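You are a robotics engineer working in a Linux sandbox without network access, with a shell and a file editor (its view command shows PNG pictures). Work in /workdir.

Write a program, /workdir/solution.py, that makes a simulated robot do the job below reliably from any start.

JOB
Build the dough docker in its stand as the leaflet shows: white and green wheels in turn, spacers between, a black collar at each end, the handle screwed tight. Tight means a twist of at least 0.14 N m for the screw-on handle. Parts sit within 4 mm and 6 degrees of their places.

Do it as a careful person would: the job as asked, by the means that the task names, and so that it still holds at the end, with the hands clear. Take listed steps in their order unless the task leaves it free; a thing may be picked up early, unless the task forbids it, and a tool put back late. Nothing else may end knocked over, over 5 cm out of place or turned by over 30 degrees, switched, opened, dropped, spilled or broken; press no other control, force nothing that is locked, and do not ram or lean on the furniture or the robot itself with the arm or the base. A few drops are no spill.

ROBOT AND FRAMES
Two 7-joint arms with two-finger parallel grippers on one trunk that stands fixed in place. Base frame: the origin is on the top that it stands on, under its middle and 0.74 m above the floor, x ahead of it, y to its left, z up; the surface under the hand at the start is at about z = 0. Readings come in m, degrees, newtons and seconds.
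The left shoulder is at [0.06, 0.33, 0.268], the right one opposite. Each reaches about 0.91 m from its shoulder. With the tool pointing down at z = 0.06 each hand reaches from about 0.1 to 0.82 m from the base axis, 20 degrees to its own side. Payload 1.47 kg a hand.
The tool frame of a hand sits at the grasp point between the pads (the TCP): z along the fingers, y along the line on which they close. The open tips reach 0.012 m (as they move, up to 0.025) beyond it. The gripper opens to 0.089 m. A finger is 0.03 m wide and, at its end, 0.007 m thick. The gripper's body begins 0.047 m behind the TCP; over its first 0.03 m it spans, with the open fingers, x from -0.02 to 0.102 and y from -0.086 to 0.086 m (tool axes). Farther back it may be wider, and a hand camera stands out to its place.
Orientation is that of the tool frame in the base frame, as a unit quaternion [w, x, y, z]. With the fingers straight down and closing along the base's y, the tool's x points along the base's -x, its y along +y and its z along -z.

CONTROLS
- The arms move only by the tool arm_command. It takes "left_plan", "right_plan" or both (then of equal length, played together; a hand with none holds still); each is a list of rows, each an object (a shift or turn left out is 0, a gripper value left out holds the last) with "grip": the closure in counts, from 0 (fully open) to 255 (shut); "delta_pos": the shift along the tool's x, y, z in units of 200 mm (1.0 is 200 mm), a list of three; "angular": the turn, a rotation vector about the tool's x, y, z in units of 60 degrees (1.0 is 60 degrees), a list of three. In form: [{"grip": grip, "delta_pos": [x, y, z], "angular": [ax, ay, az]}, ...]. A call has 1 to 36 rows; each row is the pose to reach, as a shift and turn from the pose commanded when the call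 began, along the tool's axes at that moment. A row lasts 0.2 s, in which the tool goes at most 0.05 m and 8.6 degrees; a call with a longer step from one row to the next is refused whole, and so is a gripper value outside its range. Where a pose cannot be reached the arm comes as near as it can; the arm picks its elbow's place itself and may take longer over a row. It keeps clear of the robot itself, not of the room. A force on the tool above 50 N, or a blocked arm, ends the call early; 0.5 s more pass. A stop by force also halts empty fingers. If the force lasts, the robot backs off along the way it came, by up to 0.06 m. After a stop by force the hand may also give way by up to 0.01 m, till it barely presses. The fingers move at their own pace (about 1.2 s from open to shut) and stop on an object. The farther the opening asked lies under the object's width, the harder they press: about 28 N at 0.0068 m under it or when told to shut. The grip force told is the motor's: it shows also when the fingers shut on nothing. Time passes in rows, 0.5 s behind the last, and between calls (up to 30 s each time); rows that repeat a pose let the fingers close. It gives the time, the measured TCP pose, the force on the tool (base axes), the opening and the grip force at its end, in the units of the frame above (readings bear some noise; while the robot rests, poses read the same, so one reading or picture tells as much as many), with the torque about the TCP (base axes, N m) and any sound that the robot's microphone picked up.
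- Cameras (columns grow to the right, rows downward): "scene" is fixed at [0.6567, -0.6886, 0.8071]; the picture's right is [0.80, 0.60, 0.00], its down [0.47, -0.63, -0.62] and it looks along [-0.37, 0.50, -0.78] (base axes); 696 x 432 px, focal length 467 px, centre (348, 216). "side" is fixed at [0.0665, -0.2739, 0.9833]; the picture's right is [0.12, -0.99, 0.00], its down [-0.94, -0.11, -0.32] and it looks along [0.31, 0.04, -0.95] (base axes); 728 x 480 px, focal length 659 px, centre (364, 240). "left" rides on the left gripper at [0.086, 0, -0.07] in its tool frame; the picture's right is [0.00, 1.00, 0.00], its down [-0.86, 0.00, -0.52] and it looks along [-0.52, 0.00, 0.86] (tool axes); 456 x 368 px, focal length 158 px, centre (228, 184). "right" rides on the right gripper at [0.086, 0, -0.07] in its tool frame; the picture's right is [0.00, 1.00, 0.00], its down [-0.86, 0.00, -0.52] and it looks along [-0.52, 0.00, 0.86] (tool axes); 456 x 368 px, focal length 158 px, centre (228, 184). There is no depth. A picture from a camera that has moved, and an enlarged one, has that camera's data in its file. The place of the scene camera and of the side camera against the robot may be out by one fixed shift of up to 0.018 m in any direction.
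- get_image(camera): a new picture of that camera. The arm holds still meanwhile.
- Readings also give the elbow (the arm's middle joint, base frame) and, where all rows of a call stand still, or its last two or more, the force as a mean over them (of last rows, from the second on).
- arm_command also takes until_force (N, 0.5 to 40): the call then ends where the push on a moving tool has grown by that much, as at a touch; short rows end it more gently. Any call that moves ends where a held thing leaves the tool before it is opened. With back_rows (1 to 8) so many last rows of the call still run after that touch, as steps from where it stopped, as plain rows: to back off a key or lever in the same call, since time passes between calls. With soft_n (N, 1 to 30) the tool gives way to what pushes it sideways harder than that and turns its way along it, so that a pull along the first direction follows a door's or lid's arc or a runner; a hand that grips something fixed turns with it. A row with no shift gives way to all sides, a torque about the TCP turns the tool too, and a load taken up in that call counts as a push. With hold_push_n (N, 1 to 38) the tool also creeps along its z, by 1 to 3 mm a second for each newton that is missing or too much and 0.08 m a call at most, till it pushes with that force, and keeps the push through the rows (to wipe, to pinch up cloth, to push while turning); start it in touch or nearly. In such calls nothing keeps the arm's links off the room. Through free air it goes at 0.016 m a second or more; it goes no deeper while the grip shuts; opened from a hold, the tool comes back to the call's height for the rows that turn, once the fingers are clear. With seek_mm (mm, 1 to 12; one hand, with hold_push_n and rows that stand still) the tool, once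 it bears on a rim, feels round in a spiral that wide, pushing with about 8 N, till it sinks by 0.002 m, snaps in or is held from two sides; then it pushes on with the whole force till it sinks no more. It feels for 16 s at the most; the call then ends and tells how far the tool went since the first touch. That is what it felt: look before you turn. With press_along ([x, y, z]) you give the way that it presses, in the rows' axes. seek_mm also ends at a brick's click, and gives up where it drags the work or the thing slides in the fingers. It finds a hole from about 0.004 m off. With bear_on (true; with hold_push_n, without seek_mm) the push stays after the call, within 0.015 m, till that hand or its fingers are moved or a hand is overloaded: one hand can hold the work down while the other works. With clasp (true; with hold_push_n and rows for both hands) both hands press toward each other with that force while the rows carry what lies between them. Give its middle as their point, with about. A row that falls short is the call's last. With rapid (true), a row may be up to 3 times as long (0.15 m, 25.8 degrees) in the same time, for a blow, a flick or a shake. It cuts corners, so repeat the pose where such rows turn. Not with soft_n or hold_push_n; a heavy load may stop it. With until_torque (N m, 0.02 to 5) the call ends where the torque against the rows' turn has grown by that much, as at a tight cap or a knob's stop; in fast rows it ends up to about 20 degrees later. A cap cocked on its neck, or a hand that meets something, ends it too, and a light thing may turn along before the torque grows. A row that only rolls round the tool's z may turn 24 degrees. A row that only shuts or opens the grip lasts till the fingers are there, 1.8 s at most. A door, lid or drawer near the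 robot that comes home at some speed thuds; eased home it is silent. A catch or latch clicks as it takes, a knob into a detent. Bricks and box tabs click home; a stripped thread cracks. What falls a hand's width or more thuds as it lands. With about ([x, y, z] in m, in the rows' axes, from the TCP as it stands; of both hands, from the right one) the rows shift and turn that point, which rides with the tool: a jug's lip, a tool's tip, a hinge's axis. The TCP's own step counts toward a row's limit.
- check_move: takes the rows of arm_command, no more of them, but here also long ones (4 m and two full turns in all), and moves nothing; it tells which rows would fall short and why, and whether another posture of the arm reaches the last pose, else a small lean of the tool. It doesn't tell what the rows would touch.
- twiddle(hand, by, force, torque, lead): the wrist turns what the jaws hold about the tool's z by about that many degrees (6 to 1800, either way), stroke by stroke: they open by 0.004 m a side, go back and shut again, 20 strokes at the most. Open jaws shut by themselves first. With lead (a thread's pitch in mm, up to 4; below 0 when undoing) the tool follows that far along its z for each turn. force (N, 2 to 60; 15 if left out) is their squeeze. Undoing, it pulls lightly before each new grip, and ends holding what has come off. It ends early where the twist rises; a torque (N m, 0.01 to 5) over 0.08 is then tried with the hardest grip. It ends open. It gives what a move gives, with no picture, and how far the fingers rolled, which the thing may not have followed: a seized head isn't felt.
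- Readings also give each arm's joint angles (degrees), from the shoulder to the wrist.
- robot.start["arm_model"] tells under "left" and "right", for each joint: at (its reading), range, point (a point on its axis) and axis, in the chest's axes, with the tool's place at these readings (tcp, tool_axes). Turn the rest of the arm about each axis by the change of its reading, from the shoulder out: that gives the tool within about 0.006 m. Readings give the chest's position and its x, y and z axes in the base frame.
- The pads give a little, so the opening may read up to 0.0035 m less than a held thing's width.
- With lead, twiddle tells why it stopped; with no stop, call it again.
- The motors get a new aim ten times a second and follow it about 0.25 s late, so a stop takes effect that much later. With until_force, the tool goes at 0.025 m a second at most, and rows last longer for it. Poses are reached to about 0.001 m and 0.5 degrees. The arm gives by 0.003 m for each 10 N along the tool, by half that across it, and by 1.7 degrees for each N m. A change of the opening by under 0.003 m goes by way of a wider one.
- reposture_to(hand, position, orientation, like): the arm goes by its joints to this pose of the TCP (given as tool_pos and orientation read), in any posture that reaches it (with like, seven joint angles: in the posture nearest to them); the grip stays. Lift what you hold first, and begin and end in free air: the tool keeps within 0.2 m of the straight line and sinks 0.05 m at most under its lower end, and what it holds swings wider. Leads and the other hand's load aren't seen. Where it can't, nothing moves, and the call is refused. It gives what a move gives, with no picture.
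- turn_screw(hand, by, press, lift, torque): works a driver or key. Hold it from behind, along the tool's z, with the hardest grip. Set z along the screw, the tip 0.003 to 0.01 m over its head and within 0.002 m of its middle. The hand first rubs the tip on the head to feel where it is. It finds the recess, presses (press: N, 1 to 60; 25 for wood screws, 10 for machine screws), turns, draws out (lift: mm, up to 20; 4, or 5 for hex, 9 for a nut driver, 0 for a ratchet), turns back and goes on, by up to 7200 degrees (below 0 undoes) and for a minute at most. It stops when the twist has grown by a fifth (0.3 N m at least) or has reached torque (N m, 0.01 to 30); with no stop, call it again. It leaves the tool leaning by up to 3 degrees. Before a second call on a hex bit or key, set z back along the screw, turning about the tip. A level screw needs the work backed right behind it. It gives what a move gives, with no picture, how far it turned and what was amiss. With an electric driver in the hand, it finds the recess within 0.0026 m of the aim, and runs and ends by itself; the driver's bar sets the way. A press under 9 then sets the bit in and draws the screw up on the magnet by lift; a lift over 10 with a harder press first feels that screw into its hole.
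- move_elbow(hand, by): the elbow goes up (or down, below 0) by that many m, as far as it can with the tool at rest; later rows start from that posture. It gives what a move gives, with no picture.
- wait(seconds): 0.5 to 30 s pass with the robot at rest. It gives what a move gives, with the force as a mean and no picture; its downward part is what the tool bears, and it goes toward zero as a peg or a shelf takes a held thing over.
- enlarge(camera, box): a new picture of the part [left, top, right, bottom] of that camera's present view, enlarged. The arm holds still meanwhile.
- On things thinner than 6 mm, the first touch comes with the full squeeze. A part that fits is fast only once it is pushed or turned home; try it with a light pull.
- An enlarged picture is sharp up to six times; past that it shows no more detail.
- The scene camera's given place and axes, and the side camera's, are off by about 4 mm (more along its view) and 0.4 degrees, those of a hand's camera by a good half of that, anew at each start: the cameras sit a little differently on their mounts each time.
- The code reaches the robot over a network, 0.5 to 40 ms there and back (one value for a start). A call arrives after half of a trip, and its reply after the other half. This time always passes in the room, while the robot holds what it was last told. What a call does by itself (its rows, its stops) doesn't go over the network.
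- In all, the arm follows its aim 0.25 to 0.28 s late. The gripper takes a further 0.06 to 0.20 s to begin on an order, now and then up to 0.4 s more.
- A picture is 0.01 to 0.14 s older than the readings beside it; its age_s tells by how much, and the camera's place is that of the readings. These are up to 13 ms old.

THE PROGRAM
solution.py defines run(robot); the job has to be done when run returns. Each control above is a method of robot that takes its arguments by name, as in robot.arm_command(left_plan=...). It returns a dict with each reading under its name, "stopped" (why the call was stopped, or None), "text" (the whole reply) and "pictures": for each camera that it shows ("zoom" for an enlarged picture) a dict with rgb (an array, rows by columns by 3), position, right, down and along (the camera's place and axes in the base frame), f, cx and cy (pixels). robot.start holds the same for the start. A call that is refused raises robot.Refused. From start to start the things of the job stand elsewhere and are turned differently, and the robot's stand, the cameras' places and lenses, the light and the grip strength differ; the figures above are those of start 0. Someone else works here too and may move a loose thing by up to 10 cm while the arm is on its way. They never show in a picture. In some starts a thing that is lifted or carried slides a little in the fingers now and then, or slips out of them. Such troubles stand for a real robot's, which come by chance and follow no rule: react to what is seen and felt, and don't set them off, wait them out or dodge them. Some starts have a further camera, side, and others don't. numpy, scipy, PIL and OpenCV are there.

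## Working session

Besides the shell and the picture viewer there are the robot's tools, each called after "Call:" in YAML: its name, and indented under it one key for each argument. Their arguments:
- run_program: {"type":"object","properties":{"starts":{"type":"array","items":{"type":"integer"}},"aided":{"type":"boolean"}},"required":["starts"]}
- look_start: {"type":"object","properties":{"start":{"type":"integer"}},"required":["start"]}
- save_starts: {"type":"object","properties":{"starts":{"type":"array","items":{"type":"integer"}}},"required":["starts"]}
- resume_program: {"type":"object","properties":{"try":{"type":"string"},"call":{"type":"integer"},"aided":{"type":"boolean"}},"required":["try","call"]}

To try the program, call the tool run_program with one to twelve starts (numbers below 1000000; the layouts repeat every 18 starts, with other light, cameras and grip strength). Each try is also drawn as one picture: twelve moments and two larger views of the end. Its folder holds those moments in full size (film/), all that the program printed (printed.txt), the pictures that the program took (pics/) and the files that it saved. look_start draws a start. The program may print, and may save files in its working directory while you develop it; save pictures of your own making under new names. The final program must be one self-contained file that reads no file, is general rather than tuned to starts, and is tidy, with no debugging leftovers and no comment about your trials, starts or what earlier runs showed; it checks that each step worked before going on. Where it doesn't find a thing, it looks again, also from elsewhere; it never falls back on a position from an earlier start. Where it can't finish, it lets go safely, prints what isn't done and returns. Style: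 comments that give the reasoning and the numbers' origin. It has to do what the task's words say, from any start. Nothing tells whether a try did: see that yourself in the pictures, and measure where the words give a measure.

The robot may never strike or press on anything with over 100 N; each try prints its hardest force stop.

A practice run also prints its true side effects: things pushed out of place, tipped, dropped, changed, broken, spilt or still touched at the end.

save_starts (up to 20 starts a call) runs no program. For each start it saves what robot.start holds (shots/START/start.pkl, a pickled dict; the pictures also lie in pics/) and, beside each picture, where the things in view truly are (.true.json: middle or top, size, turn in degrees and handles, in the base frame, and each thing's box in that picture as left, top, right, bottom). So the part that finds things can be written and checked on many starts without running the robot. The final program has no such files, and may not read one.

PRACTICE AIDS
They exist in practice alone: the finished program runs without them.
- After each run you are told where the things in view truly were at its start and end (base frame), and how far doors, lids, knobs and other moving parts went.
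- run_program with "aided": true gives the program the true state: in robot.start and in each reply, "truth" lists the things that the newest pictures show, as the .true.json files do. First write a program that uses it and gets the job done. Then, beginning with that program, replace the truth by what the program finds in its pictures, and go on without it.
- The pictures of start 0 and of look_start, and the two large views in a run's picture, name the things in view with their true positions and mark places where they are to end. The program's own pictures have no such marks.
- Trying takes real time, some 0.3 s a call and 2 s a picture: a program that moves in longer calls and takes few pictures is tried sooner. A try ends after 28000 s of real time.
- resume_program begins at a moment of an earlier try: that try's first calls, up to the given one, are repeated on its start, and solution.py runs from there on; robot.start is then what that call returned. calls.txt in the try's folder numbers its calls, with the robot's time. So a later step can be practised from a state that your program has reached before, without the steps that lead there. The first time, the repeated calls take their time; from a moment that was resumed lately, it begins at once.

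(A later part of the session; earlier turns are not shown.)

Call:
run_program:
  starts: [1,2,3,5]

```text
start 1: the program ran to its end; ended at 701 s after 537 calls; force stops 0; side effects: none; picture: runs/026_start1/film.png
truly, at the start (base frame, m): end collar middle [0.575, -0.439, 0.025], turned -18.0 degrees; fine pin wheel middle [0.279, -0.02, 0.025], turned -50.0 degrees; spacer middle [0.52, -0.421, 0.025], turned -4.0 degrees; coarse pin wheel middle [0.482, -0.241, 0.025], turned 3.0 degrees; spacer middle [0.465, -0.404, 0.025], turned 10.0 degrees; fine pin wheel middle [0.326, -0.093, 0.025], turned -22.0 degrees; spacer middle [0.409, -0.386, 0.025], turned 24.0 degrees; coarse pin wheel middle [0.538, -0.35, 0.025], turned 31.0 degrees; spacer middle [0.142, -0.104, 0.025], turned -1.0 degrees; fine pin wheel middle [0.206, -0.068, 0.025], turned 6.0 degrees; spacer middle [0.174, -0.153, 0.025], turned 13.0 degrees; coarse pin wheel middle [0.455, -0.324, 0.025], turned 59.0 degrees; spacer middle [0.206, -0.201, 0.025], turned 27.0 degrees; fine pin wheel middle [0.253, -0.141, 0.025], turned 34.0 degrees; end collar middle [0.111, -0.055, 0.025], turned 41.0 degrees; screw-on handle middle [0.564, -0.268, 0.058], turned -18.0 degrees
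truly, at the end (base frame, m): end collar middle [0.339, -0.226, 0.218], turned -22.0 degrees; fine pin wheel middle [0.339, -0.226, 0.208], turned -51.0 degrees; spacer middle [0.34, -0.226, 0.179], turned -8.0 degrees; coarse pin wheel middle [0.34, -0.226, 0.151], turned -13.0 degrees; spacer middle [0.34, -0.226, 0.142], turned 6.0 degrees; fine pin wheel middle [0.339, -0.226, 0.095], turned -24.0 degrees; spacer middle [0.34, -0.227, 0.104], turned 35.0 degrees; coarse pin wheel middle [0.339, -0.226, 0.189], turned 19.0 degrees; spacer middle [0.34, -0.226, 0.161], turned -10.0 degrees; fine pin wheel middle [0.339, -0.226, 0.132], turned -5.0 degrees; spacer middle [0.34, -0.226, 0.123], turned 148.0 degrees; coarse pin wheel middle [0.339, -0.226, 0.114], turned 21.0 degrees; spacer middle [0.339, -0.226, 0.198], turned -180.0 degrees; fine pin wheel middle [0.34, -0.226, 0.17], turned 15.0 degrees; end collar middle [0.34, -0.226, 0.085], turned 52.0 degrees; screw-on handle middle [0.339, -0.226, 0.264], turned 17.0 degrees
55 Trying DROP white 0.08
58 Trying again: the white is not in the hand.
96 Trying DROP spacer 0.15
99 Trying again: the spacer is not in the hand.
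134 Trying DROP green 0.06
137 Trying again: the green is not in the hand.
172 Trying DROP spacer 0.1
175 Trying again: the spacer is not in the hand.
185 Trying again: a finger met something beside the spacer.
223 Trying DROP white 0.2
226 Trying again: the white is not in the hand.

start 2: the program ran to its end; ended at 675 s after 483 calls; force stops 0; side effects: none; picture: runs/026_start2/film.png
truly, at the start (base frame, m): end collar middle [0.108, 0.016, 0.025], turned -135.0 degrees; fine pin wheel middle [0.605, 0.247, 0.025], turned -114.0 degrees; spacer middle [0.15, 0.057, 0.025], turned -121.0 degrees; coarse pin wheel middle [0.327, 0.008, 0.025], turned -114.0 degrees; spacer middle [0.191, 0.098, 0.025], turned -107.0 degrees; fine pin wheel middle [0.559, 0.173, 0.025], turned -86.0 degrees; spacer middle [0.232, 0.139, 0.025], turned -93.0 degrees; coarse pin wheel middle [0.204, 0.008, 0.025], turned -86.0 degrees; spacer middle [0.47, 0.334, 0.025], turned -65.0 degrees; fine pin wheel middle [0.53, 0.293, 0.025], turned -58.0 degrees; spacer middle [0.44, 0.284, 0.025], turned -51.0 degrees; coarse pin wheel middle [0.266, 0.07, 0.025], turned -58.0 degrees; spacer middle [0.41, 0.235, 0.025], turned -37.0 degrees; fine pin wheel middle [0.485, 0.218, 0.025], turned -30.0 degrees; end collar middle [0.5, 0.384, 0.025], turned -23.0 degrees; screw-on handle middle [0.265, -0.054, 0.058], turned -135.0 degrees
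truly, at the end (base frame, m): end collar middle [0.107, 0.015, 0.025], turned -135.0 degrees; fine pin wheel middle [0.603, 0.246, 0.025], turned -114.0 degrees; spacer middle [0.339, 0.155, 0.123], turned -124.0 degrees; coarse pin wheel middle [0.339, 0.155, 0.114], turned -101.0 degrees; spacer middle [0.34, 0.155, 0.161], turned -116.0 degrees; fine pin wheel middle [0.339, 0.155, 0.095], turned -92.0 degrees; spacer middle [0.339, 0.156, 0.104], turned -91.0 degrees; coarse pin wheel middle [0.34, 0.155, 0.189], turned -65.0 degrees; spacer middle [0.339, 0.155, 0.179], turned -67.0 degrees; fine pin wheel middle [0.339, 0.156, 0.132], turned -48.0 degrees; spacer middle [0.34, 0.155, 0.142], turned -65.0 degrees; coarse pin wheel middle [0.339, 0.155, 0.151], turned -33.0 degrees; spacer middle [0.395, 0.237, 0.02], turned 96.0 degrees; fine pin wheel middle [0.339, 0.155, 0.17], turned -25.0 degrees; end collar middle [0.339, 0.155, 0.085], turned -17.0 degrees; screw-on handle middle [0.264, -0.054, 0.058], turned -135.0 degrees
56 Trying DROP white 0.08
59 Trying again: the white is not in the hand.
96 Trying DROP spacer 0.15
99 Trying again: the spacer is not in the hand.
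136 Trying DROP green 0.06
139 Trying again: the green is not in the hand.
178 Trying DROP spacer 0.1
181 Trying again: the spacer is not in the hand.
216 Trying DROP white 0.2
219 Trying again: the white is not in the hand.
250 Trying again: the spacer is not seen clearly from close by.
414 Trying again: a finger met something beside the spacer.
425 Trying again: a finger met something beside the spacer.
429 Trying again: the spacer is no longer where it was.
438 Trying again: a finger met something beside the spacer.
447 Trying again: the spacer is not seen clearly from close by.
451 Trying again: the spacer is no longer where it was.
458 Trying again: the spacer is not seen clearly from close by.
470 Trying again: a finger met something beside the spacer.
474 Trying again: the spacer is no longer where it was.
481 Trying again: the spacer is not seen clearly from close by.
482 Not done: the spacer could not be fitted. Still to be fitted: spacer, white, collar, handle.

start 3: the program ran to its end; ended at 717 s after 556 calls; force stops 0; side effects: none; picture: runs/026_start3/film.png
truly, at the start (base frame, m): end collar middle [0.087, 0.047, 0.025], turned -132.0 degrees; fine pin wheel middle [0.563, 0.241, 0.025], turned -152.0 degrees; spacer middle [0.126, 0.09, 0.025], turned -118.0 degrees; coarse pin wheel middle [0.306, 0.049, 0.025], turned -111.0 degrees; spacer middle [0.166, 0.133, 0.025], turned -104.0 degrees; fine pin wheel middle [0.482, 0.209, 0.025], turned -124.0 degrees; spacer middle [0.205, 0.175, 0.025], turned -90.0 degrees; coarse pin wheel middle [0.183, 0.044, 0.025], turned -83.0 degrees; spacer middle [0.508, 0.391, 0.025], turned -103.0 degrees; fine pin wheel middle [0.531, 0.322, 0.025], turned -96.0 degrees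; spacer middle [0.454, 0.37, 0.025], turned -89.0 degrees; coarse pin wheel middle [0.242, 0.108, 0.025], turned -55.0 degrees; spacer middle [0.4, 0.349, 0.025], turned -75.0 degrees; fine pin wheel middle [0.45, 0.29, 0.025], turned -68.0 degrees; end collar middle [0.562, 0.412, 0.025], turned -61.0 degrees; screw-on handle middle [0.247, -0.015, 0.058], turned -132.0 degrees
truly, at the end (base frame, m): end collar middle [0.339, 0.156, 0.085], turned -142.0 degrees; fine pin wheel middle [0.339, 0.156, 0.208], turned -50.0 degrees; spacer middle [0.339, 0.155, 0.142], turned -129.0 degrees; coarse pin wheel middle [0.339, 0.156, 0.114], turned -141.0 degrees; spacer middle [0.339, 0.155, 0.104], turned -110.0 degrees; fine pin wheel middle [0.339, 0.155, 0.132], turned -141.0 degrees; spacer middle [0.339, 0.156, 0.161], turned -90.0 degrees; coarse pin wheel middle [0.339, 0.156, 0.189], turned -69.0 degrees; spacer middle [0.339, 0.156, 0.198], turned -102.0 degrees; fine pin wheel middle [0.339, 0.156, 0.17], turned -94.0 degrees; spacer middle [0.339, 0.155, 0.179], turned -97.0 degrees; coarse pin wheel middle [0.339, 0.156, 0.151], turned -29.0 degrees; spacer middle [0.34, 0.156, 0.123], turned -77.0 degrees; fine pin wheel middle [0.339, 0.156, 0.095], turned -71.0 degrees; end collar middle [0.339, 0.156, 0.218], turned -63.0 degrees; screw-on handle middle [0.339, 0.156, 0.264], turned -125.0 degrees
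55 Trying DROP white 0.08
58 Trying again: the white is not in the hand.
96 Trying DROP spacer 0.15
99 Trying again: the spacer is not in the hand.
139 Trying DROP green 0.06
142 Trying again: the green is not in the hand.
180 Trying DROP spacer 0.1
183 Trying again: the spacer is not in the hand.
220 Trying DROP white 0.2
223 Trying again: the white is not in the hand.
227 Trying again: the white is no longer where it was.

start 5: the program ran to its end; ended at 775 s after 561 calls; force stops 0; side effects: none; picture: runs/026_start5/film.png
truly, at the start (base frame, m): end collar middle [0.399, -0.554, 0.025], turned -39.0 degrees; fine pin wheel middle [0.207, -0.001, 0.025], turned -35.0 degrees; spacer middle [0.354, -0.518, 0.025], turned -25.0 degrees; coarse pin wheel middle [0.383, -0.336, 0.025], turned -18.0 degrees; spacer middle [0.309, -0.482, 0.025], turned -11.0 degrees; fine pin wheel middle [0.272, -0.06, 0.025], turned -7.0 degrees; spacer middle [0.263, -0.445, 0.025], turned 3.0 degrees; coarse pin wheel middle [0.397, -0.458, 0.025], turned 10.0 degrees; spacer middle [0.097, -0.117, 0.025], turned 14.0 degrees; fine pin wheel middle [0.149, -0.066, 0.025], turned 21.0 degrees; spacer middle [0.14, -0.156, 0.025], turned 28.0 degrees; coarse pin wheel middle [0.329, -0.404, 0.025], turned 38.0 degrees; spacer middle [0.182, -0.195, 0.025], turned 42.0 degrees; fine pin wheel middle [0.213, -0.124, 0.025], turned 49.0 degrees; end collar middle [0.054, -0.078, 0.025], turned 56.0 degrees; screw-on handle middle [0.451, -0.391, 0.058], turned -39.0 degrees
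truly, at the end (base frame, m): end collar middle [0.399, -0.554, 0.025], turned -39.0 degrees; fine pin wheel middle [0.214, -0.009, 0.025], turned -32.0 degrees; spacer middle [0.339, -0.226, 0.179], turned -32.0 degrees; coarse pin wheel middle [0.34, -0.226, 0.151], turned -9.0 degrees; spacer middle [0.34, -0.226, 0.123], turned -11.0 degrees; fine pin wheel middle [0.339, -0.226, 0.095], turned -25.0 degrees; spacer middle [0.34, -0.226, 0.142], turned -16.0 degrees; coarse pin wheel middle [0.339, -0.226, 0.189], turned 25.0 degrees; spacer middle [0.34, -0.226, 0.161], turned 13.0 degrees; fine pin wheel middle [0.34, -0.226, 0.132], turned 21.0 degrees; spacer middle [0.339, -0.227, 0.104], turned 41.0 degrees; coarse pin wheel middle [0.339, -0.226, 0.114], turned 63.0 degrees; spacer middle [0.345, -0.221, 0.234], turned -17.0 degrees; fine pin wheel middle [0.34, -0.226, 0.17], turned 44.0 degrees; end collar middle [0.34, -0.226, 0.085], turned -28.0 degrees; screw-on handle middle [0.451, -0.39, 0.058], turned -39.0 degrees
53 Trying DROP white 0.08
56 Trying again: the white is not in the hand.
97 Trying DROP spacer 0.15
100 Trying again: the spacer is not in the hand.
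139 Trying DROP green 0.06
142 Trying again: the green is not in the hand.
180 Trying DROP spacer 0.1
183 Trying again: the spacer is not in the hand.
224 Trying DROP white 0.2
227 Trying again: the white is not in the hand.
313 Trying again: the spacer is not seen clearly from close by.
415 Trying again: a finger met something beside the spacer.
423 Trying again: the spacer is not seen clearly from close by.
439 Trying again: the spacer is not in the hand.
465 Trying again: the spacer is not seen clearly from close by.
472 Trying again: the spacer is no longer where it was.
488 Trying again: the spacer is not in the hand.
506 Trying again: the spacer is not in the hand.
546 Trying again: the spacer is not seen on the axle.
553 Trying again: the spacer is not seen on the axle.
560 Trying again: the spacer is not seen on the axle.
560 Not done: the spacer could not be fitted. Still to be fitted: spacer, white, collar, handle.
```

```bash
cd /workdir; awk '$1==507,$1==542' runs/026_start5/log.txt | cut -c1-150 | awk '!/^   fit/ || (++n%1==0)' | tail -72
```

```text
507 arm_comma r 698.8 [0.2212, -0.1719, 0.0424] F [0.5, -0.9, -0.7] T 0.01 w 0.0398  
508 arm_comma r 700.7 [0.2196, -0.1704, 0.317] F [0.0, -0.1, 0.0] T 0.04 w 0.0398  
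>> pick spacer
>> plan spacer
   plan right [ 0.2124 -0.1769  0.0424] roll 165 lean 10
509 reposture r 701.9 [0.212, -0.1767, 0.32] F [-0.4, 1.0, 0.1] T 0.0 w 0.0398 [40.9, -43.5, 1.3, 136.5, 2.7, 96.8, 11.9] 
510 arm_comma r 702.6 [0.2121, -0.1768, 0.32] F [0.3, -0.5, 0.0] T 0.03 w 0.0398  
>> take_stock right [ 0.2087 -0.179   0.0233] 0.13
511 enlarge right pic#99
   stock s0.53 c0.51 h0.90 c0.97 w1.00
   fit [ 0.2118 -0.1772  0.029 ] d [ 1.1 -3.2  0. ] spin 0.0 tilt 0.0 score 0.32 0.1s
>> plan spacer
   plan right [ 0.2082 -0.1709  0.0445] roll 253 lean 20
512 reposture r 705.2 [0.2078, -0.1708, 0.3202] F [-1.1, 0.6, -0.1] T 0.02 w 0.0398 [66.6, -44.4, -0.2, 138.4, -16.4, 97.6, -54.4] 
513 check_move every row is in reach
514 arm_comma r 706.9 [0.2063, -0.17, 0.1351] F [-0.9, -0.1, 0.0] T -0.05 w 0.0398  
515 arm_comma r 709.7 [0.2107, -0.1708, 0.0786] F [0.4, 0.2, 0.9] T 0.01 w 0.0398  
>> look_closely right spacer [-0.0832 -0.0468 -0.3423]
516 enlarge right pic#100
   fit [ 0.2088 -0.1741  0.029 ] d [-3.   3.1  0. ] spin 0.0 tilt 0.0 score 0.25 0.1s
   fit [ 0.2081 -0.1741  0.021 ] d [-1.7  4.2  0. ] spin 0.0 tilt 0.0 score 0.26 0.0s
   fit [ 0.2137 -0.1838  0.009 ] d [ 6.7 -3.8  0. ] spin 0.0 tilt 0.0 score 0.25 0.0s
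   fit [ 0.2118 -0.1846  0.0129] d [ 1.9 -6.3 -8.1] spin 0.0 tilt 8.8 score 0.32 0.8s
   fit [ 0.2105 -0.1803  0.0171] d [ 0.6 -2.  -3.9] spin 0.0 tilt 4.8 score 0.32 0.8s
   fit [ 0.207  -0.171   0.0235] d [-2.9  7.4  2.5] spin 0.0 tilt 2.0 score 0.33 0.9s
   fit [ 0.2068 -0.1707  0.0249] d [-3.1  7.6  3.9] spin 0.0 tilt 8.0 score 0.38 0.8s
   fit [ 0.2066 -0.1703  0.0278] d [-3.3  8.   6.8] spin 0.0 tilt 44.4 score 0.42 0.8s
   fit [ 0.207  -0.1711  0.0243] d [-2.9  7.2  3.3] spin 0.0 tilt 5.2 score 0.34 0.8s
>> plan spacer
   plan right [ 0.2029 -0.164   0.0433] roll 251 lean 20
517 check_move every row is in reach
518 arm_comma r 715.7 [0.2025, -0.1659, 0.136] F [-0.2, 0.1, 0.0] T 0.0 w 0.0398  
519 arm_comma r 718.6 [0.2035, -0.1641, 0.0769] F [-0.6, 0.6, 0.3] T 0.0 w 0.0398  
520 arm_comma r 720.4 [0.2031, -0.1626, 0.0433] F [-0.6, -0.6, -0.3] T 0.03 w 0.0398  
521 arm_comma r 721.8 [0.203, -0.1625, 0.0432] F [0.6, 0.8, 0.5] T -0.02 w 0.0201  
522 arm_comma r 722.7 [0.2022, -0.164, 0.0699] F [-0.7, -0.2, 0.5] T -0.01 w 0.0201  
523 arm_comma r 724.7 [0.2026, -0.1648, 0.3195] F [0.4, -0.8, 0.1] T 0.01 w 0.0201  
>> thread right spacer
>> enter right spacer 0.006
>> carry_to_axle right spacer
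524 reposture r 726.0 [0.3385, -0.2169, 0.3199] F [-0.3, -0.7, 0.8] T -0.01 w 0.0201 [36.5, -30.4, 0.5, 130.7, -18.4, 87.7, -66.2] 
>> look_in_hand right spacer
525 enlarge right pic#101
   fit [ 0.345  -0.2394  0.2954] d [  5.1 -14.   -9. ] spin 0.0 tilt 22.8 score 0.38 1.2s
   fit [ 0.3423 -0.2289  0.3015] d [ 2.5 -3.5 -3. ] spin 0.0 tilt 34.0 score 0.39 6.2s
526 reposture r 734.4 [0.3392, -0.2244, 0.3197] F [-0.9, 0.4, 0.4] T 0.0 w 0.0201 [16.0, -46.7, -0.2, 143.5, 6.9, 71.3, -30.7] 
>> look_in_hand right spacer
527 enlarge right pic#102
   fit [ 0.3346 -0.2285  0.2849] d [ -4.9  -3.5 -12.5] spin 0.0 tilt 8.4 score 0.44 0.7s
528 reposture r 736.0 [0.348, -0.2173, 0.3202] F [-0.4, 0.0, 1.1] T -0.03 w 0.0201 [19.3, -37.6, 0.1, 135.9, 2.7, 76.9, -26.1] 
>> look_in_hand right spacer
529 enlarge right pic#103
   fit [ 0.3396 -0.2253  0.2857] d [-0.2 -0.5 -0.9] spin 0.0 tilt 0.8 score 0.42 0.8s
   fit [ 0.3425 -0.2221  0.2862] d [ 2.8  2.7 -0.5] spin 0.0 tilt 37.2 score 0.42 6.1s
530 arm_comma r 743.6 [0.3486, -0.2173, 0.2881] F [0.9, 0.1, -0.8] T 0.01 w 0.0201  
531 arm_comma r 744.3 [0.3476, -0.2177, 0.2859] F [0.0, -0.6, 0.1] T 0.04 w 0.0201  
532 arm_comma r 745.1 [0.3492, -0.2165, 0.2868] F [0.2, -1.3, -0.2] T 0.01 w 0.0201  
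533 arm_comma r 745.8 [0.348, -0.2163, 0.2869] F [0.0, -1.0, -0.2] T 0.01 w 0.0201  
534 arm_comma r 746.6 [0.3478, -0.2163, 0.2856] F [-0.2, 1.0, 0.3] T -0.02 w 0.0201  
535 arm_comma r 747.9 [0.348, -0.2176, 0.2775] F [0.6, -0.2, -0.2] T -0.01 w 0.0201  
536 arm_comma r 749.5 [0.3487, -0.2171, 0.2621] F [0.9, -0.1, 1.0] T -0.01 w 0.0201  ["stopped in row 1 (right hand): the force on the tool changed by
537 enlarge right pic#104
   fit [ 0.3424 -0.2228  0.2276] d [1.9 2.2 0. ] spin 0.0 tilt 0.0 score 0.36 0.1s
538 arm_comma r 750.8 [0.3487, -0.2182, 0.2624] F [-0.3, 0.4, -0.8] T -0.01 w 0.0396  
>> find_on_axle spacer
539 enlarge right pic#105
   fit [ 0.3389 -0.2266  0.204 ] d [-0.9 -1.4  0. ] spin 0.0 tilt 0.0 score 0.18 0.1s
540 arm_comma r 751.9 [0.3485, -0.2163, 0.3186] F [-0.1, -0.9, -0.6] T -0.01 w 0.0396  
541 reposture r 754.2 [0.3399, -0.2249, 0.3202] F [0.5, 0.4, -0.3] T -0.02 w 0.0396 [18.8, -35.5, 1.3, 133.3, 0.7, 82.1, 59.4] 
542 enlarge right pic#106
```

```bash
cd /workdir; ls; cat mk.sh; wc -l src/*.py; cat src/a_base.py src/b_arm.py
```

```text
mk.sh
pics
runs
shots
solution.py
src
src_018
src_023
src_024
start0
tmp
#!/bin/bash
cd /workdir; cat src/a_base.py src/b_arm.py src/c_find.py src/d_fit.py src/e_bench.py src/f_job.py "$@" > solution.py; python3 -m py_compile solution.py; rm -rf __pycache__
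   99 src/a_base.py
  205 src/b_arm.py
  126 src/c_find.py
  145 src/d_fit.py
  112 src/e_bench.py
  506 src/f_job.py
   24 src/x_collect.py
   12 src/y_drop.py
   22 src/y_probe.py
   64 src/z_dev.py
 1315 total
from contextlib import suppress

import cv2
import numpy as np
from scipy.optimize import least_squares
from scipy.spatial.transform import Rotation

UP = np.array([0.0, 0.0, 1.0])


def unit(v):
    return np.asarray(v, float) / np.linalg.norm(v)


def heading(deg):
    return np.array([np.cos(np.radians(deg)), np.sin(np.radians(deg))])


def bearing(v):
    return float(np.degrees(np.arctan2(v[1], v[0])))


def wrap(deg, period=360.0):
    return (deg + period / 2) % period - period / 2


def at(xy, z):
    return np.array([xy[0], xy[1], z], float)


def tool_axes(yaw, lean=0.0):
    """Fingers down, turned by yaw about the vertical; lean tips the wrist toward the camera's side."""
    return (Rotation.from_euler("z", yaw, degrees=True)
            * Rotation.from_euler("y", 180 - lean, degrees=True)).as_matrix()


def project(pic, points):
    """Pixels (array indices) of points in the base frame."""
    q = np.asarray(points, float) - pic["position"]
    depth = np.maximum(q @ pic["along"], 1e-3)
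    return np.stack([pic["cx"] - 0.5 + pic["f"] * (q @ pic["right"]) / depth,
                     pic["cy"] - 0.5 + pic["f"] * (q @ pic["down"]) / depth], -1)


def sight(pic, uv):
    """Unit direction from the camera through a pixel."""
    return unit(pic["along"] + pic["right"] * (uv[0] + 0.5 - pic["cx"]) / pic["f"]
                + pic["down"] * (uv[1] + 0.5 - pic["cy"]) / pic["f"])


def sample(pic, points):
    """Colours at a 2-D array of points, and which of them lie inside the picture."""
    uv = project(pic, points).astype(np.float32)
    rows, cols = pic["rgb"].shape[:2]
    seen = (uv[..., 0] >= 0) & (uv[..., 0] <= cols - 1) & (uv[..., 1] >= 0) & (uv[..., 1] <= rows - 1)
    rgb = cv2.remap(pic["rgb"].astype(np.float32), uv[..., 0], uv[..., 1], cv2.INTER_LINEAR,
                    borderMode=cv2.BORDER_REPLICATE)
    return rgb, seen


def plan_grid(middle, half, z, step):
    """Points of a level square; the first index runs along x, the second along y."""
    n = int(round(half / step))
    ticks = np.arange(-n, n + 1) * step
    x, y = np.meshgrid(middle[0] + ticks, middle[1] + ticks, indexing="ij")
    return np.stack([x, y, np.full_like(x, z)], -1)


def ring_mean(image, inner, outer, step):
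    """Mean of a plan image over a ring round each of its points."""
    n = int(np.ceil(outer / step))
    r = np.hypot(*np.mgrid[-n:n + 1, -n:n + 1]) * step
    kernel = ((r >= inner) & (r <= outer)).astype(np.float32)
    return cv2.filter2D(image.astype(np.float32), -1, kernel / kernel.sum(), borderType=cv2.BORDER_CONSTANT)


def chroma(rgb):
    """log(R/G), log(G/B) and log brightness: the first two don't depend on the exposure."""
    log = np.log(rgb + 4.0)
    return log[..., 0] - log[..., 1], log[..., 1] - log[..., 2], np.log(rgb.mean(-1) + 4.0)


def find_boards(pictures):
    """Middles of the two wooden boards, by the votes of all the pictures."""
    step = 0.005
    grid = plan_grid((0.4, 0.0), 0.8, 0.012, step)
    votes = np.zeros(grid.shape[:2], np.float32)
    for pic in pictures:
        rgb, seen = sample(pic, grid)
        red, yellow, _ = chroma(rgb)
        votes += seen & (yellow > 0.27) & (red < 0.45)
    cover = ring_mean(np.minimum(votes, 2), 0, 0.11, step)
    boards = []
    for _ in range(2):
        i = np.unravel_index(cover.argmax(), cover.shape)
        if cover[i] > 0.2:
            boards.append(grid[i][:2])
        cover[np.linalg.norm(grid - grid[i], axis=-1) < 0.23] = 0
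    return boards


# ---------------------------------------------------------------- one arm and its camera

CAMERA = (0.086, 0, -0.07)               # in tool axes


class Trouble(Exception):
    """A step did not work; the text says which."""


def rotation(quaternion):
    w, x, y, z = quaternion
    return Rotation.from_quat([x, y, z, w]).as_matrix()


def angle_between(axes, other):
    return float(np.degrees(Rotation.from_matrix(axes.T @ other).magnitude()))


def finger_length(opening):
    """How far the tips reach past the TCP: 0.012 m when open, up to 0.025 as the links swing in."""
    return float(np.interp(opening, [0.02, 0.04, 0.055, 0.075, 0.089], [0.0245, 0.0232, 0.021, 0.0165, 0.012]))


class Arm:
    """Moves count from the measured pose, so each one also takes out what the last one was off by."""

    def __init__(self, robot, name, readings):
        self.robot, self.name, self.readings = robot, name, readings
        model = readings["arm_model"][name]
        chest = np.array(readings["chest position"])
        self.zero, self.limits = np.array(model["at"]), np.array(model["range"])
        self.points = chest + np.vstack([model["point"], model["tcp"]])
        self.directions = np.vstack([model["axis"], self.axes.T])
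        self.shoulder = self.points[0, :2]
        pic = readings["pictures"][name]
        self.lens = {"f": pic["f"], "cx": pic["cx"], "cy": pic["cy"], "size": pic["rgb"].shape[1::-1]}
        self.camera_shift = np.zeros(3)       # the camera's true place less its told one, in tool axes
        self.tip = None                       # the axle's tip as this arm measures it
        self.cast = np.zeros(2)
        self.parked = False
        self.reply = {}

    def read(self, what):
        return self.readings[f"{self.name}_{what}"]

    def note(self, reply):
        self.readings.update(reply)
        self.reply = reply

    @property
    def pos(self):
        return np.array(self.read("tool_pos"))

    @property
    def axes(self):
        return rotation(self.read("orientation"))

    @property
    def yaw(self):
        return bearing(self.axes[:, 1]) - 90

    @property
    def lean(self):
        return float(np.degrees(np.arcsin(-self.axes[2, 0])))

    def azimuth(self, point):
        return bearing(point[:2] - self.shoulder)

    def radius(self, point):
        return float(np.linalg.norm(point[:2] - self.shoulder))

    def links(self, angles):
        """For many postures: the seven joints' points and the TCP; their axes and the tool's three."""
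        points = np.tile(self.points, (len(angles), 1, 1))
        directions = np.tile(self.directions, (len(angles), 1, 1))
        for j in range(7):
            turn = Rotation.from_rotvec(directions[:, j] * np.radians(angles[:, j:j + 1] - self.zero[j]))
            turn = turn.as_matrix().transpose(0, 2, 1)
            points[:, j + 1:] = points[:, j:j + 1] + (points[:, j + 1:] - points[:, j:j + 1]) @ turn
            directions[:, j + 1:] = directions[:, j + 1:] @ turn
        return points, directions

    def postures(self, tcps, axes):
        """Joint angles, the joints' points and whether each pose is reached, with the third joint at 0.

        That keeps the elbow upright over the shoulder; left alone it drifts out toward pole and walls.
        """
        tcps, axes = np.array(tcps), np.array(axes)
        sign = np.sign(self.directions[0, 2])
        azimuth = np.array([self.azimuth(p) for p in tcps])
        roll = (np.degrees(np.arctan2(axes[:, 1, 1], axes[:, 0, 1])) - 90 - azimuth) % 360
        angles = np.tile([0.0, -10, 0, 125, 0, 60, 0], (len(tcps), 1))
        angles[:, 0], angles[:, 6] = sign * azimuth, sign * (180 - roll)
        for _ in range(14):                                        # damped Newton steps
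            points, directions = self.links(angles)
            twist = Rotation.from_matrix(axes @ directions[:, 7:]).as_rotvec()
            error = np.hstack([tcps - points[:, 7], 0.2 * twist])
            rates = np.dstack([np.cross(directions[:, :7], points[:, 7:] - points[:, :7]), 0.2 * directions[:, :7]])
            rates[:, 2] = 0
            step = rates @ np.linalg.solve(rates.transpose(0, 2, 1) @ rates + 1e-4 * np.eye(6), error[..., None])
            angles += np.clip(np.degrees(step[..., 0]), -25, 25)
        within = ((angles > self.limits[:, 0] + 3) & (angles < self.limits[:, 1] - 3)).all(1)
        bent = angles[:, 3] > 38                                   # the arm is straight at 23 degrees
        within &= np.abs(angles[:, 6]) < 168
        return angles, points, within & bent & (np.linalg.norm(error, axis=1) < 0.001)

    def reposture(self, point, axes):
        """A joint move into the upright posture. False if the robot refuses it."""
        angles, _, reached = self.postures([point], [axes])
        if not reached[0]:
            return False
        x, y, z, w = Rotation.from_matrix(axes).as_quat()
        try:
            self.note(self.robot.reposture_to(hand=self.name, position=list(map(float, point)),
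                                              orientation=[w, x, y, z], like=angles[0].tolist()))
        except self.robot.Refused:
            return False
        if self.reply["stopped"]:
            raise Trouble(f"a move ended early ({self.reply['stopped']})")
        return np.linalg.norm(self.pos - point) < 0.015 and angle_between(self.axes, axes) < 5

    def fly(self, *poses):
        """Go through free air to the first of some poses (TCP, axes) that the robot finds a way to."""
        def glide(point, axes):
            return self.can_reach(point, axes) and self.line(point, axes)

        if any(self.reposture(*pose) for pose in poses[:12]):
            return
        # Joint moves want more room from the pole than straight ones, and a leaning wrist can't pass its own arm.
        for point, axes in poses[:4]:
            halfway, upright = (self.pos + point) / 2, tool_axes(bearing(axes[:, 1]) - 90)
            if not self.reposture(halfway, upright) and glide(halfway, self.axes):
                self.reposture(halfway, upright)
            if self.reposture(point, axes) or glide(point, axes):
                return
        raise Trouble("the arm finds no way to where it has to go")

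    def rows(self, point, axes, pace, turn_pace):
        shift = self.axes.T @ (point - self.pos)
        turn = Rotation.from_matrix(self.axes.T @ axes).as_rotvec(degrees=True)
        count = int(np.ceil(max(np.linalg.norm(shift) / pace, np.linalg.norm(turn) / turn_pace, 1)))
        return [{"delta_pos": (shift * t / 0.2).tolist(), "angular": (turn * t / 60).tolist()}
                for t in np.arange(1, count + 1) / count]

    def command(self, rows, **options):
        self.note(self.robot.arm_command(**{f"{self.name}_plan": rows}, **options))
        return not self.reply["stopped"] and "out of reach" not in self.reply["text"]

    def line(self, point, axes=None, pace=0.04, **options):
        """A straight move, in rows within the limits of 0.05 m and 8.6 degrees. False if it ends early."""
        return self.command(self.rows(point, self.axes if axes is None else axes, pace, 8.0), **options)

    def swing(self, centre, degrees, **options):
        """Turn the hand about an upright line through a point, anticlockwise from above."""
        count, axes = int(np.ceil(abs(degrees) / 8)), self.axes
        rows = [{"angular": (axes[2] * degrees * t / 60).tolist()} for t in np.arange(1, count + 1) / count]
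        return self.command(rows, about=(axes.T @ (at(centre, self.pos[2]) - self.pos)).tolist(), **options)

    def roll(self, degrees, pace, **options):
        """Turn the upright hand about its own axis, anticlockwise from above."""
        count = max(int(np.ceil(abs(degrees) / pace)), 1)
        return self.command([{"angular": [0, 0, -degrees * t / 60]} for t in np.arange(1, count + 1) / count], **options)

    def can_reach(self, point, axes):
        rows = self.rows(point, axes, 0.08, 30.0)
        return "fall short" not in self.robot.check_move(**{f"{self.name}_plan": rows})["text"]

    def settle(self, point, axes, within=0.0008, about=(0, 0, 0)):
        """Moves end up to 3 mm off, which the readings show: go again until a point on the tool is in place."""
        for _ in range(5):
            miss = point - self.pos + (axes - self.axes) @ about
            if np.linalg.norm(miss * (1, 1, 0.4)) < within and angle_between(self.axes, axes) < 0.7:
                return
            if not self.line(point, axes):
                raise Trouble(f"a move ended early ({self.reply['stopped'] or 'out of reach'})")

    def fold(self, azimuth):
        """Stand high over the arm's own foot; hand and elbow then keep within 0.24 m of it, short of any wall."""
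        side = 90 if (self.yaw - self.azimuth(self.pos)) % 360 < 180 else 270
        return at(self.shoulder + 0.16 * heading(azimuth), 0.56), tool_axes(azimuth + side)

    def rise(self, z):
        if self.pos[2] < z - 0.005:
            self.line(at(self.pos, z))

    def open_to(self, width):
        self.command([{"grip": int(np.clip(round(255 * (1 - width / 0.0895)), 0, 255))}])

    def look(self, point, half):
        """An enlarged picture of what lies within half of a point, with the camera's true place."""
        axes = self.axes
        camera = {"position": self.pos + axes @ CAMERA, "right": axes[:, 1],
                  "down": axes @ (-0.856, 0, -0.517), "along": axes @ (-0.517, 0, 0.856), **self.lens}
        uv = project(camera, [point + at(half * heading(a), 0) for a in range(0, 360, 30)])
        size = np.array(self.lens["size"])
        low = np.clip(np.floor(uv.min(0)), 0, size - 24)
        high = np.clip(np.ceil(uv.max(0)), low + 24, size)
        pic = dict(self.robot.enlarge(camera=self.name, box=[int(v) for v in (*low, *high)])["pictures"]["zoom"])
        for key in ("position", "right", "down", "along"):
            pic[key] = np.array(pic[key], float)
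        pic["position"] = pic["position"] + axes @ self.camera_shift
        pic["cast"] = self.cast
        return pic
```

```bash
cd /workdir; cat src/c_find.py src/d_fit.py
```

```text
# ---------------------------------------------------------------- finding things in plan views

# Sizes measured in enlarged pictures: outer radius, radius of the solid disc, thickness, pins.
RINGS = {"collar": (0.015, 0.015, 0.010, 0), "spacer": (0.011, 0.011, 0.009, 0),
         "white": (0.0275, 0.018, 0.010, 16), "green": (0.0275, 0.018, 0.010, 10)}
BORE, CHAMFER, BEVEL = 0.0055, 0.0008, 0.0005       # a bore's radius, the cut on its edge and that on a rim
BOARD_Z, PEG_Z = 0.012, 0.020            # a board's top; where a part rests on its peg
HANDLE_LENGTH, HANDLE_HALF, FERRULE = 0.075, 0.012, 0.0145
WOOD = (0.34, 0.43)                      # the boards' chroma above that of the table


def colour_cast(pic):
    """A camera's cast, from the boards' wood, as the chroma that the table has in it."""
    red, yellow, _ = chroma(pic["rgb"].astype(float))
    wood = (yellow > 0.27) & (red > 0.1) & (red < 0.45)
    if wood.sum() < 200:
        return np.zeros(2)
    return np.array([np.median(red[wood]), np.median(yellow[wood])]) - WOOD


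def ramp(x, low, high):
    return np.clip((x - low) / (high - low), 0, 1)


def daylight(pic):
    """The table's log brightness in a picture; each picture has an exposure of its own."""
    red, yellow, light = chroma(pic["rgb"][::4, ::4].astype(float))
    red, yellow = red - pic["cast"][0], yellow - pic["cast"][1]
    wood = np.hypot(red - WOOD[0], yellow - WOOD[1]) < 0.08
    table = (np.hypot(red, yellow) < 0.06) & (light > 4.2)
    levels = np.r_[light[wood] + 0.19, light[table]]
    return np.median(levels) if len(levels) > 30 else 5.0


def likeness(pic, rgb, kind):
    """From 0 to 1: how much colours look like a material. The bounds lie halfway to the look-alikes."""
    red, yellow, light = chroma(rgb)
    red, yellow = red - pic["cast"][0], yellow - pic["cast"][1]
    light = light - pic.setdefault("daylight", daylight(pic))
    if kind == "green":
        return ramp(yellow - red, 0.3, 0.55) * ramp(-red, -0.15, 0.05)
    if kind == "spacer":
        return ramp(red, 0.42, 0.50)
    if kind == "handle":
        return ramp(red - 0.35 * yellow, 0.225, 0.275)
    if kind == "collar":
        return ramp(-light, 0.3, 0.5) * ramp(-np.abs(yellow), -0.3, -0.2)
    if kind == "white":
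        warm = np.maximum(ramp(red + yellow, 0.08, 0.16), ramp(rgb.min(-1), 225, 240))      # glare has no hue
        return ramp(light, -0.1, 0.1) * ramp(-yellow, -0.3, -0.2) * warm
    return ramp(-np.hypot(red, yellow), -0.14, -0.08) * ramp(light, -0.6, -0.4)      # the table


def peaks(score, grid, least, apart, most=8):
    score, found = score.copy(), []
    while len(found) < most and score.max() > least:
        i = np.unravel_index(score.argmax(), score.shape)
        found.append((grid[i], float(score[i])))
        score[np.linalg.norm(grid - grid[i], axis=-1) < apart] = 0
    return found


def spot_rings(pic, kind, middle, half, z):
    """Rings of a kind that lie flat, as (middle of the top face if that is at z, score)."""
    outer, disc, _, pins = RINGS[kind]
    step = 0.001
    grid = plan_grid(middle, half + 0.045, z, step)
    rgb, seen = sample(pic, grid)
    like = likeness(pic, rgb, kind) * seen
    body = ring_mean(like, BORE + 0.0015, disc - 0.001, step)
    around = ring_mean(like + ~seen, outer + 0.003, outer + 0.009, step)
    score = body - 1.3 * around
    if pins:
        score -= 0.5 * ring_mean(like, 0, BORE - 0.002, step) + ramp(-ring_mean(like, 0.02, 0.025, step), -0.2, 0)
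    score[np.abs(grid - at(middle, z)).max(-1) > half] = 0
    return peaks(score, grid, 0.4, 1.6 * outer)


def spot_handles(pic, middle, half, foot_z):
    """Upright handles, as (middle of the top face, score): the wood's colour fills every level of one."""
    step, levels = 0.001, []
    for height in np.linspace(FERRULE, HANDLE_LENGTH, 5):
        grid = plan_grid(middle, half + 0.03, foot_z + height, step)
        rgb, seen = sample(pic, grid)
        like = likeness(pic, rgb, "handle") * seen
        levels.append(ring_mean(like, 0, HANDLE_HALF, step))
    around = ring_mean(like + ~seen, 0.019, 0.026, step)
    score = 0.5 * (np.min(levels, 0) + np.mean(levels, 0)) - around
    score[np.abs(grid - at(middle, grid[0, 0, 2])).max(-1) > half] = 0
    return peaks(score, grid, 0.4, 0.05)


def spot_stand(pic, middle, half):
    """The stand's dark plate, 0.087 m square with a bright bolt 0.05 m out toward each corner: (middle, yaw)."""
    step = 0.001
    grid = plan_grid(middle, half + 0.08, 0.006, step)
    rgb, seen = sample(pic, grid)
    dark = likeness(pic, rgb, "collar") * seen
    score = ring_mean(dark, 0.02, 0.042, step) - 1.5 * ring_mean(dark + ~seen, 0.064, 0.075, step)
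    light = chroma(rgb)[2]
    bolts = np.clip(ring_mean(light, 0, 0.0025, step) - ring_mean(light, 0.005, 0.008, step), 0, 0.4)
    best = (0.12, None)
    for point, _ in peaks(score, grid, 0.4, 0.06, 3):
        i, j = np.round((point - grid[0, 0])[:2] / step).astype(int)
        if min(i, j, len(grid) - 1 - i, len(grid) - 1 - j) < 64:
            continue
        for yaw in np.arange(0, 90, 1.0):
            corners = [np.round(50.3 * heading(yaw + 45 + 90 * k)).astype(int) for k in range(4)]
            windows = [bolts[i + a - 12:i + a + 13, j + b - 12:j + b + 13] for a, b in corners]
            three = np.sort(windows, 0)[1:].mean(0)          # the axle may hide one bolt
            if three.max() > best[0]:
                shift = np.array(np.unravel_index(three.argmax(), three.shape)) - 12
                best = (three.max(), (point[:2] + shift * step, yaw))
    return best[1]


def spot_leaflet(pic, stand, back):
    """How far behind the stand the leaflet's foot runs, where the table gives way to paper."""
    depths, along = np.arange(0.1, 0.34, 0.002), np.arange(-0.14, 0.14, 0.004)
    xy = stand + depths[:, None, None] * back + along[None, :, None] * np.array([-back[1], back[0]])
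    rgb, seen = sample(pic, np.dstack([xy, np.full(xy.shape[:2], 0.003)]))
    paper = (likeness(pic, rgb, "white") * seen).mean(1)
    rise = [paper[i:i + 12].mean() - paper[i - 8:i].mean() for i in range(8, len(depths) - 12)]
    return depths[8 + np.argmax(rise)] if max(rise) > 0.3 else None


# ---------------------------------------------------------------- exact places, by fitting outlines to edges
# An outline is an array of short strokes (from, to) in a thing's own frame: the origin is the
# middle of its top face and x points to the camera, which decides what edges are in view.

def arc(radius, z, first, last, count):
    ring = np.array([at(radius * heading(a), z) for a in np.linspace(first, last, count + 1)])
    return np.stack([ring[:-1], ring[1:]], 1)


def edge(a, b, count):
    line = np.linspace(a, b, count + 1)
    return np.stack([line[:-1], line[1:]], 1)


def turned(points, degrees):
    return points @ Rotation.from_euler("z", degrees, degrees=True).as_matrix().T


def ring_outline(kind, view, threaded=False):
    """The round edges of a ring that show along a line of sight; on the axle, the shaft hides the far ones."""
    _, disc, thick, pins = RINGS[kind]
    if pins or abs(unit(view)[2]) > 0.74:
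        strokes = [arc(BORE, -CHAMFER, 0, 360, 36), arc(BORE + CHAMFER, 0, 120, 240, 8)]
        rim = [arc(disc, -BEVEL, 0, 360, 60), arc(disc - BEVEL, 0, -60, 60, 12)]
    else:                                # seen from under 48 degrees, the top face hides half of each chamfer
        strokes = [arc(BORE + CHAMFER, 0, 0, 360, 36), arc(BORE, -CHAMFER, 120, 240, 10)]
        rim = [arc(disc - BEVEL, 0, 0, 360, 60), arc(disc, -BEVEL, -70, 70, 16)]
    if pins:                             # a wheel's bevel shows as one line, and the pins hide its foot
        strokes += [arc(disc - 0.0004, -0.0004, 0, 360, 60)]
    else:
        strokes += rim + [arc(disc, BEVEL - thick, -75, 75, 30)]
    strokes = np.concatenate(strokes)
    hidden = (strokes[:, 0, 0] < 0) & (np.abs(strokes[:, 0, 1]) < BORE + 0.001)
    return strokes[~hidden] if threaded else strokes


def pin_outline(kind):
    """The top edges of a wheel's pins, one of them along x. A pin narrows from 6.3 to 2.4 mm."""
    outer, disc, _, pins = RINGS[kind]
    root, tip = np.array([disc + 0.002, 0.0027, -0.001]), np.array([outer - 0.0008, 0.0013, -0.001])
    mirror = np.array([1, -1, 1])
    pin = np.concatenate([edge(root, tip, 2), edge(root * mirror, tip * mirror, 2), edge(tip, tip * mirror, 1)])
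    return np.concatenate([turned(pin, 360 * k / pins) for k in range(pins)])


def tip_outline():
    """The axle's end: a 6 mm face, a chamfer, 8 mm of thread's width and the 10 mm shaft."""
    strokes = [arc(0.0029, 0, 0, 360, 40)]
    for side in (-1, 1):
        strokes += [edge([0, side * 0.004, -0.002], [0, side * 0.004, -0.012], 8),
                    edge([0, side * 0.005, -0.018], [0, side * 0.005, -0.04], 8)]
    return np.concatenate(strokes)


def handle_outline():
    """The edges of the handle that show when one of its flats faces along x."""
    half, flat = HANDLE_HALF, HANDLE_HALF - 0.0028                # its corners are cut by 2.8 mm
    low = FERRULE - HANDLE_LENGTH
    side = np.concatenate([edge([half, -flat, -CHAMFER], [half, flat, -CHAMFER], 6),
                           edge([half, flat, -CHAMFER], [flat, half, -CHAMFER], 1)])
    strokes = [turned(side, 90 * k) for k in range(4)] + [edge([half, -flat, low], [half, flat, low], 10)]
    for x, y in ((half, flat), (half, -flat), (flat, half), (flat, -half)):
        strokes.append(edge([x, y, -0.003], [x, y, low + 0.002], 10))
    return np.concatenate(strokes)


def ferrule_outline():
    return arc(0.011, 0.0004 - HANDLE_LENGTH, -50, 50, 14)


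def edge_map(pic, blur):
    """Each pixel's edge as a vector at twice its normal's angle, of length near 1 on any clear edge."""
    if ("edges", blur) not in pic:
        log = np.log(pic["rgb"].astype(np.float32) + 10)
        layers = np.dstack([log.mean(-1), 2 * (log[..., 0] - log[..., 1]), log[..., 1] - log[..., 2]])
        layers = cv2.GaussianBlur(layers, (0, 0), blur) * blur * 2.5          # a step's slope is now its height
        gy, gx = np.gradient(layers, axis=(0, 1))
        double = np.dstack([(gx * gx - gy * gy).sum(-1), (2 * gx * gy).sum(-1)])
        strength = np.sqrt(np.linalg.norm(double, axis=-1)) + 1e-6
        size = 2 * int(round(1.5 * blur)) + 1
        nearby = cv2.dilate(strength, np.ones((size, size), np.uint8))
        pic["edges", blur] = double / (strength * (nearby + 0.08))[..., None]
    return pic["edges", blur]


def agreement(pic, strokes, blur):
    """From 0 to 1, for each of many placed outlines: how well it lies on the picture's edges."""
    uv = project(pic, strokes).astype(np.float32)
    middle, way = uv.mean(2), uv[:, :, 1] - uv[:, :, 0]
    seen = cv2.remap(edge_map(pic, blur), middle[..., 0], middle[..., 1], cv2.INTER_LINEAR)
    x, y = way[..., 0], way[..., 1]
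    return np.maximum((seen[..., 0] * (y * y - x * x) - seen[..., 1] * 2 * x * y) / (x * x + y * y + 1e-6), 0).mean(1)


def fit(pic, point, outline, spun=None, spin=0.0, reach=0.004, depth=0.0, turn=0.0, tilt=0.0, frame=np.eye(3)):
    """Fit an outline near a point; the strokes in spun also turn about its axis.

    It may shift by reach in the frame's xy plane, by depth along the line of sight, turn about the
    frame's z and tilt about its y (degrees). Gives (point, spin, axis, agreement).
    """
    view = point - pic["position"]
    outline = turned(outline, bearing(-view @ frame))
    scale = np.linalg.norm(view) / pic["f"]                     # m per pixel
    coarse = float(np.clip(round(0.0007 / scale), 1, 4))

    def place(p):
        where = point + p[:, :2] @ frame[:, :2].T
        where += p[:, 2:3] * (where - pic["position"]) / np.linalg.norm(view)
        return where, frame @ Rotation.from_euler("y", p[:, 4:5], degrees=True).as_matrix()

    def score(p, blur):
        where, axes = place(p)
        strokes = outline.reshape(-1, 3) @ axes.transpose(0, 2, 1)
        if spun is not None:
            axes = axes @ Rotation.from_euler("z", spin + p[:, 3:4], degrees=True).as_matrix()
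            strokes = np.concatenate([strokes, spun.reshape(-1, 3) @ axes.transpose(0, 2, 1)], 1)
        return agreement(pic, (strokes + where[:, None]).reshape(len(p), -1, 2, 3), blur)

    spans = np.array([reach, reach, depth, turn, tilt])
    steps = np.array([1.5 * coarse * scale] * 2 + [0.006, 4.0, 8.0]) * (spans > 0)

    def lattice(counts):
        return np.stack(np.meshgrid(*[np.arange(-n, n + 1) for n in counts]), -1).reshape(-1, 5) * steps

    grid = lattice(np.round(spans / np.maximum(steps, 1e-9)).astype(int))
    values = np.concatenate([score(grid[i:i + 500], coarse) for i in range(0, len(grid), 500)])
    seeds = [grid[np.where(grid[:, 2] == level, values, 0).argmax()] for level in np.unique(grid[:, 2]) if depth]
    for _ in range(3):                                           # climb from the best of each depth and the best hills
        seeds.append(grid[values.argmax()])
        values[(np.abs(grid - seeds[-1]) <= 1.01 * steps)[:, :2].all(1)] = 0
    free, found = (spans > 0).astype(int), []
    for p in np.unique(seeds, axis=0):
        for size, blur in ((0.5, coarse), (0.25, (coarse + 1) / 2), (0.25, 1.0), (0.1, 1.0)):
            moves = lattice(free if size < 0.5 else free * (1, 1, 0, 1, 1))        # blurred edges mislead about depth
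            for _ in range(5):
                near = score(p + size * moves, blur)
                p = p + size * moves[near.argmax()]
                if near.argmax() == len(moves) // 2:
                    break
        found.append((near.max(), p))
    value, p = max(found, key=lambda f: f[0])
    where, axes = place(p[None])
    return where[0], spin + p[3], axes[0][:, 2], float(value)
```

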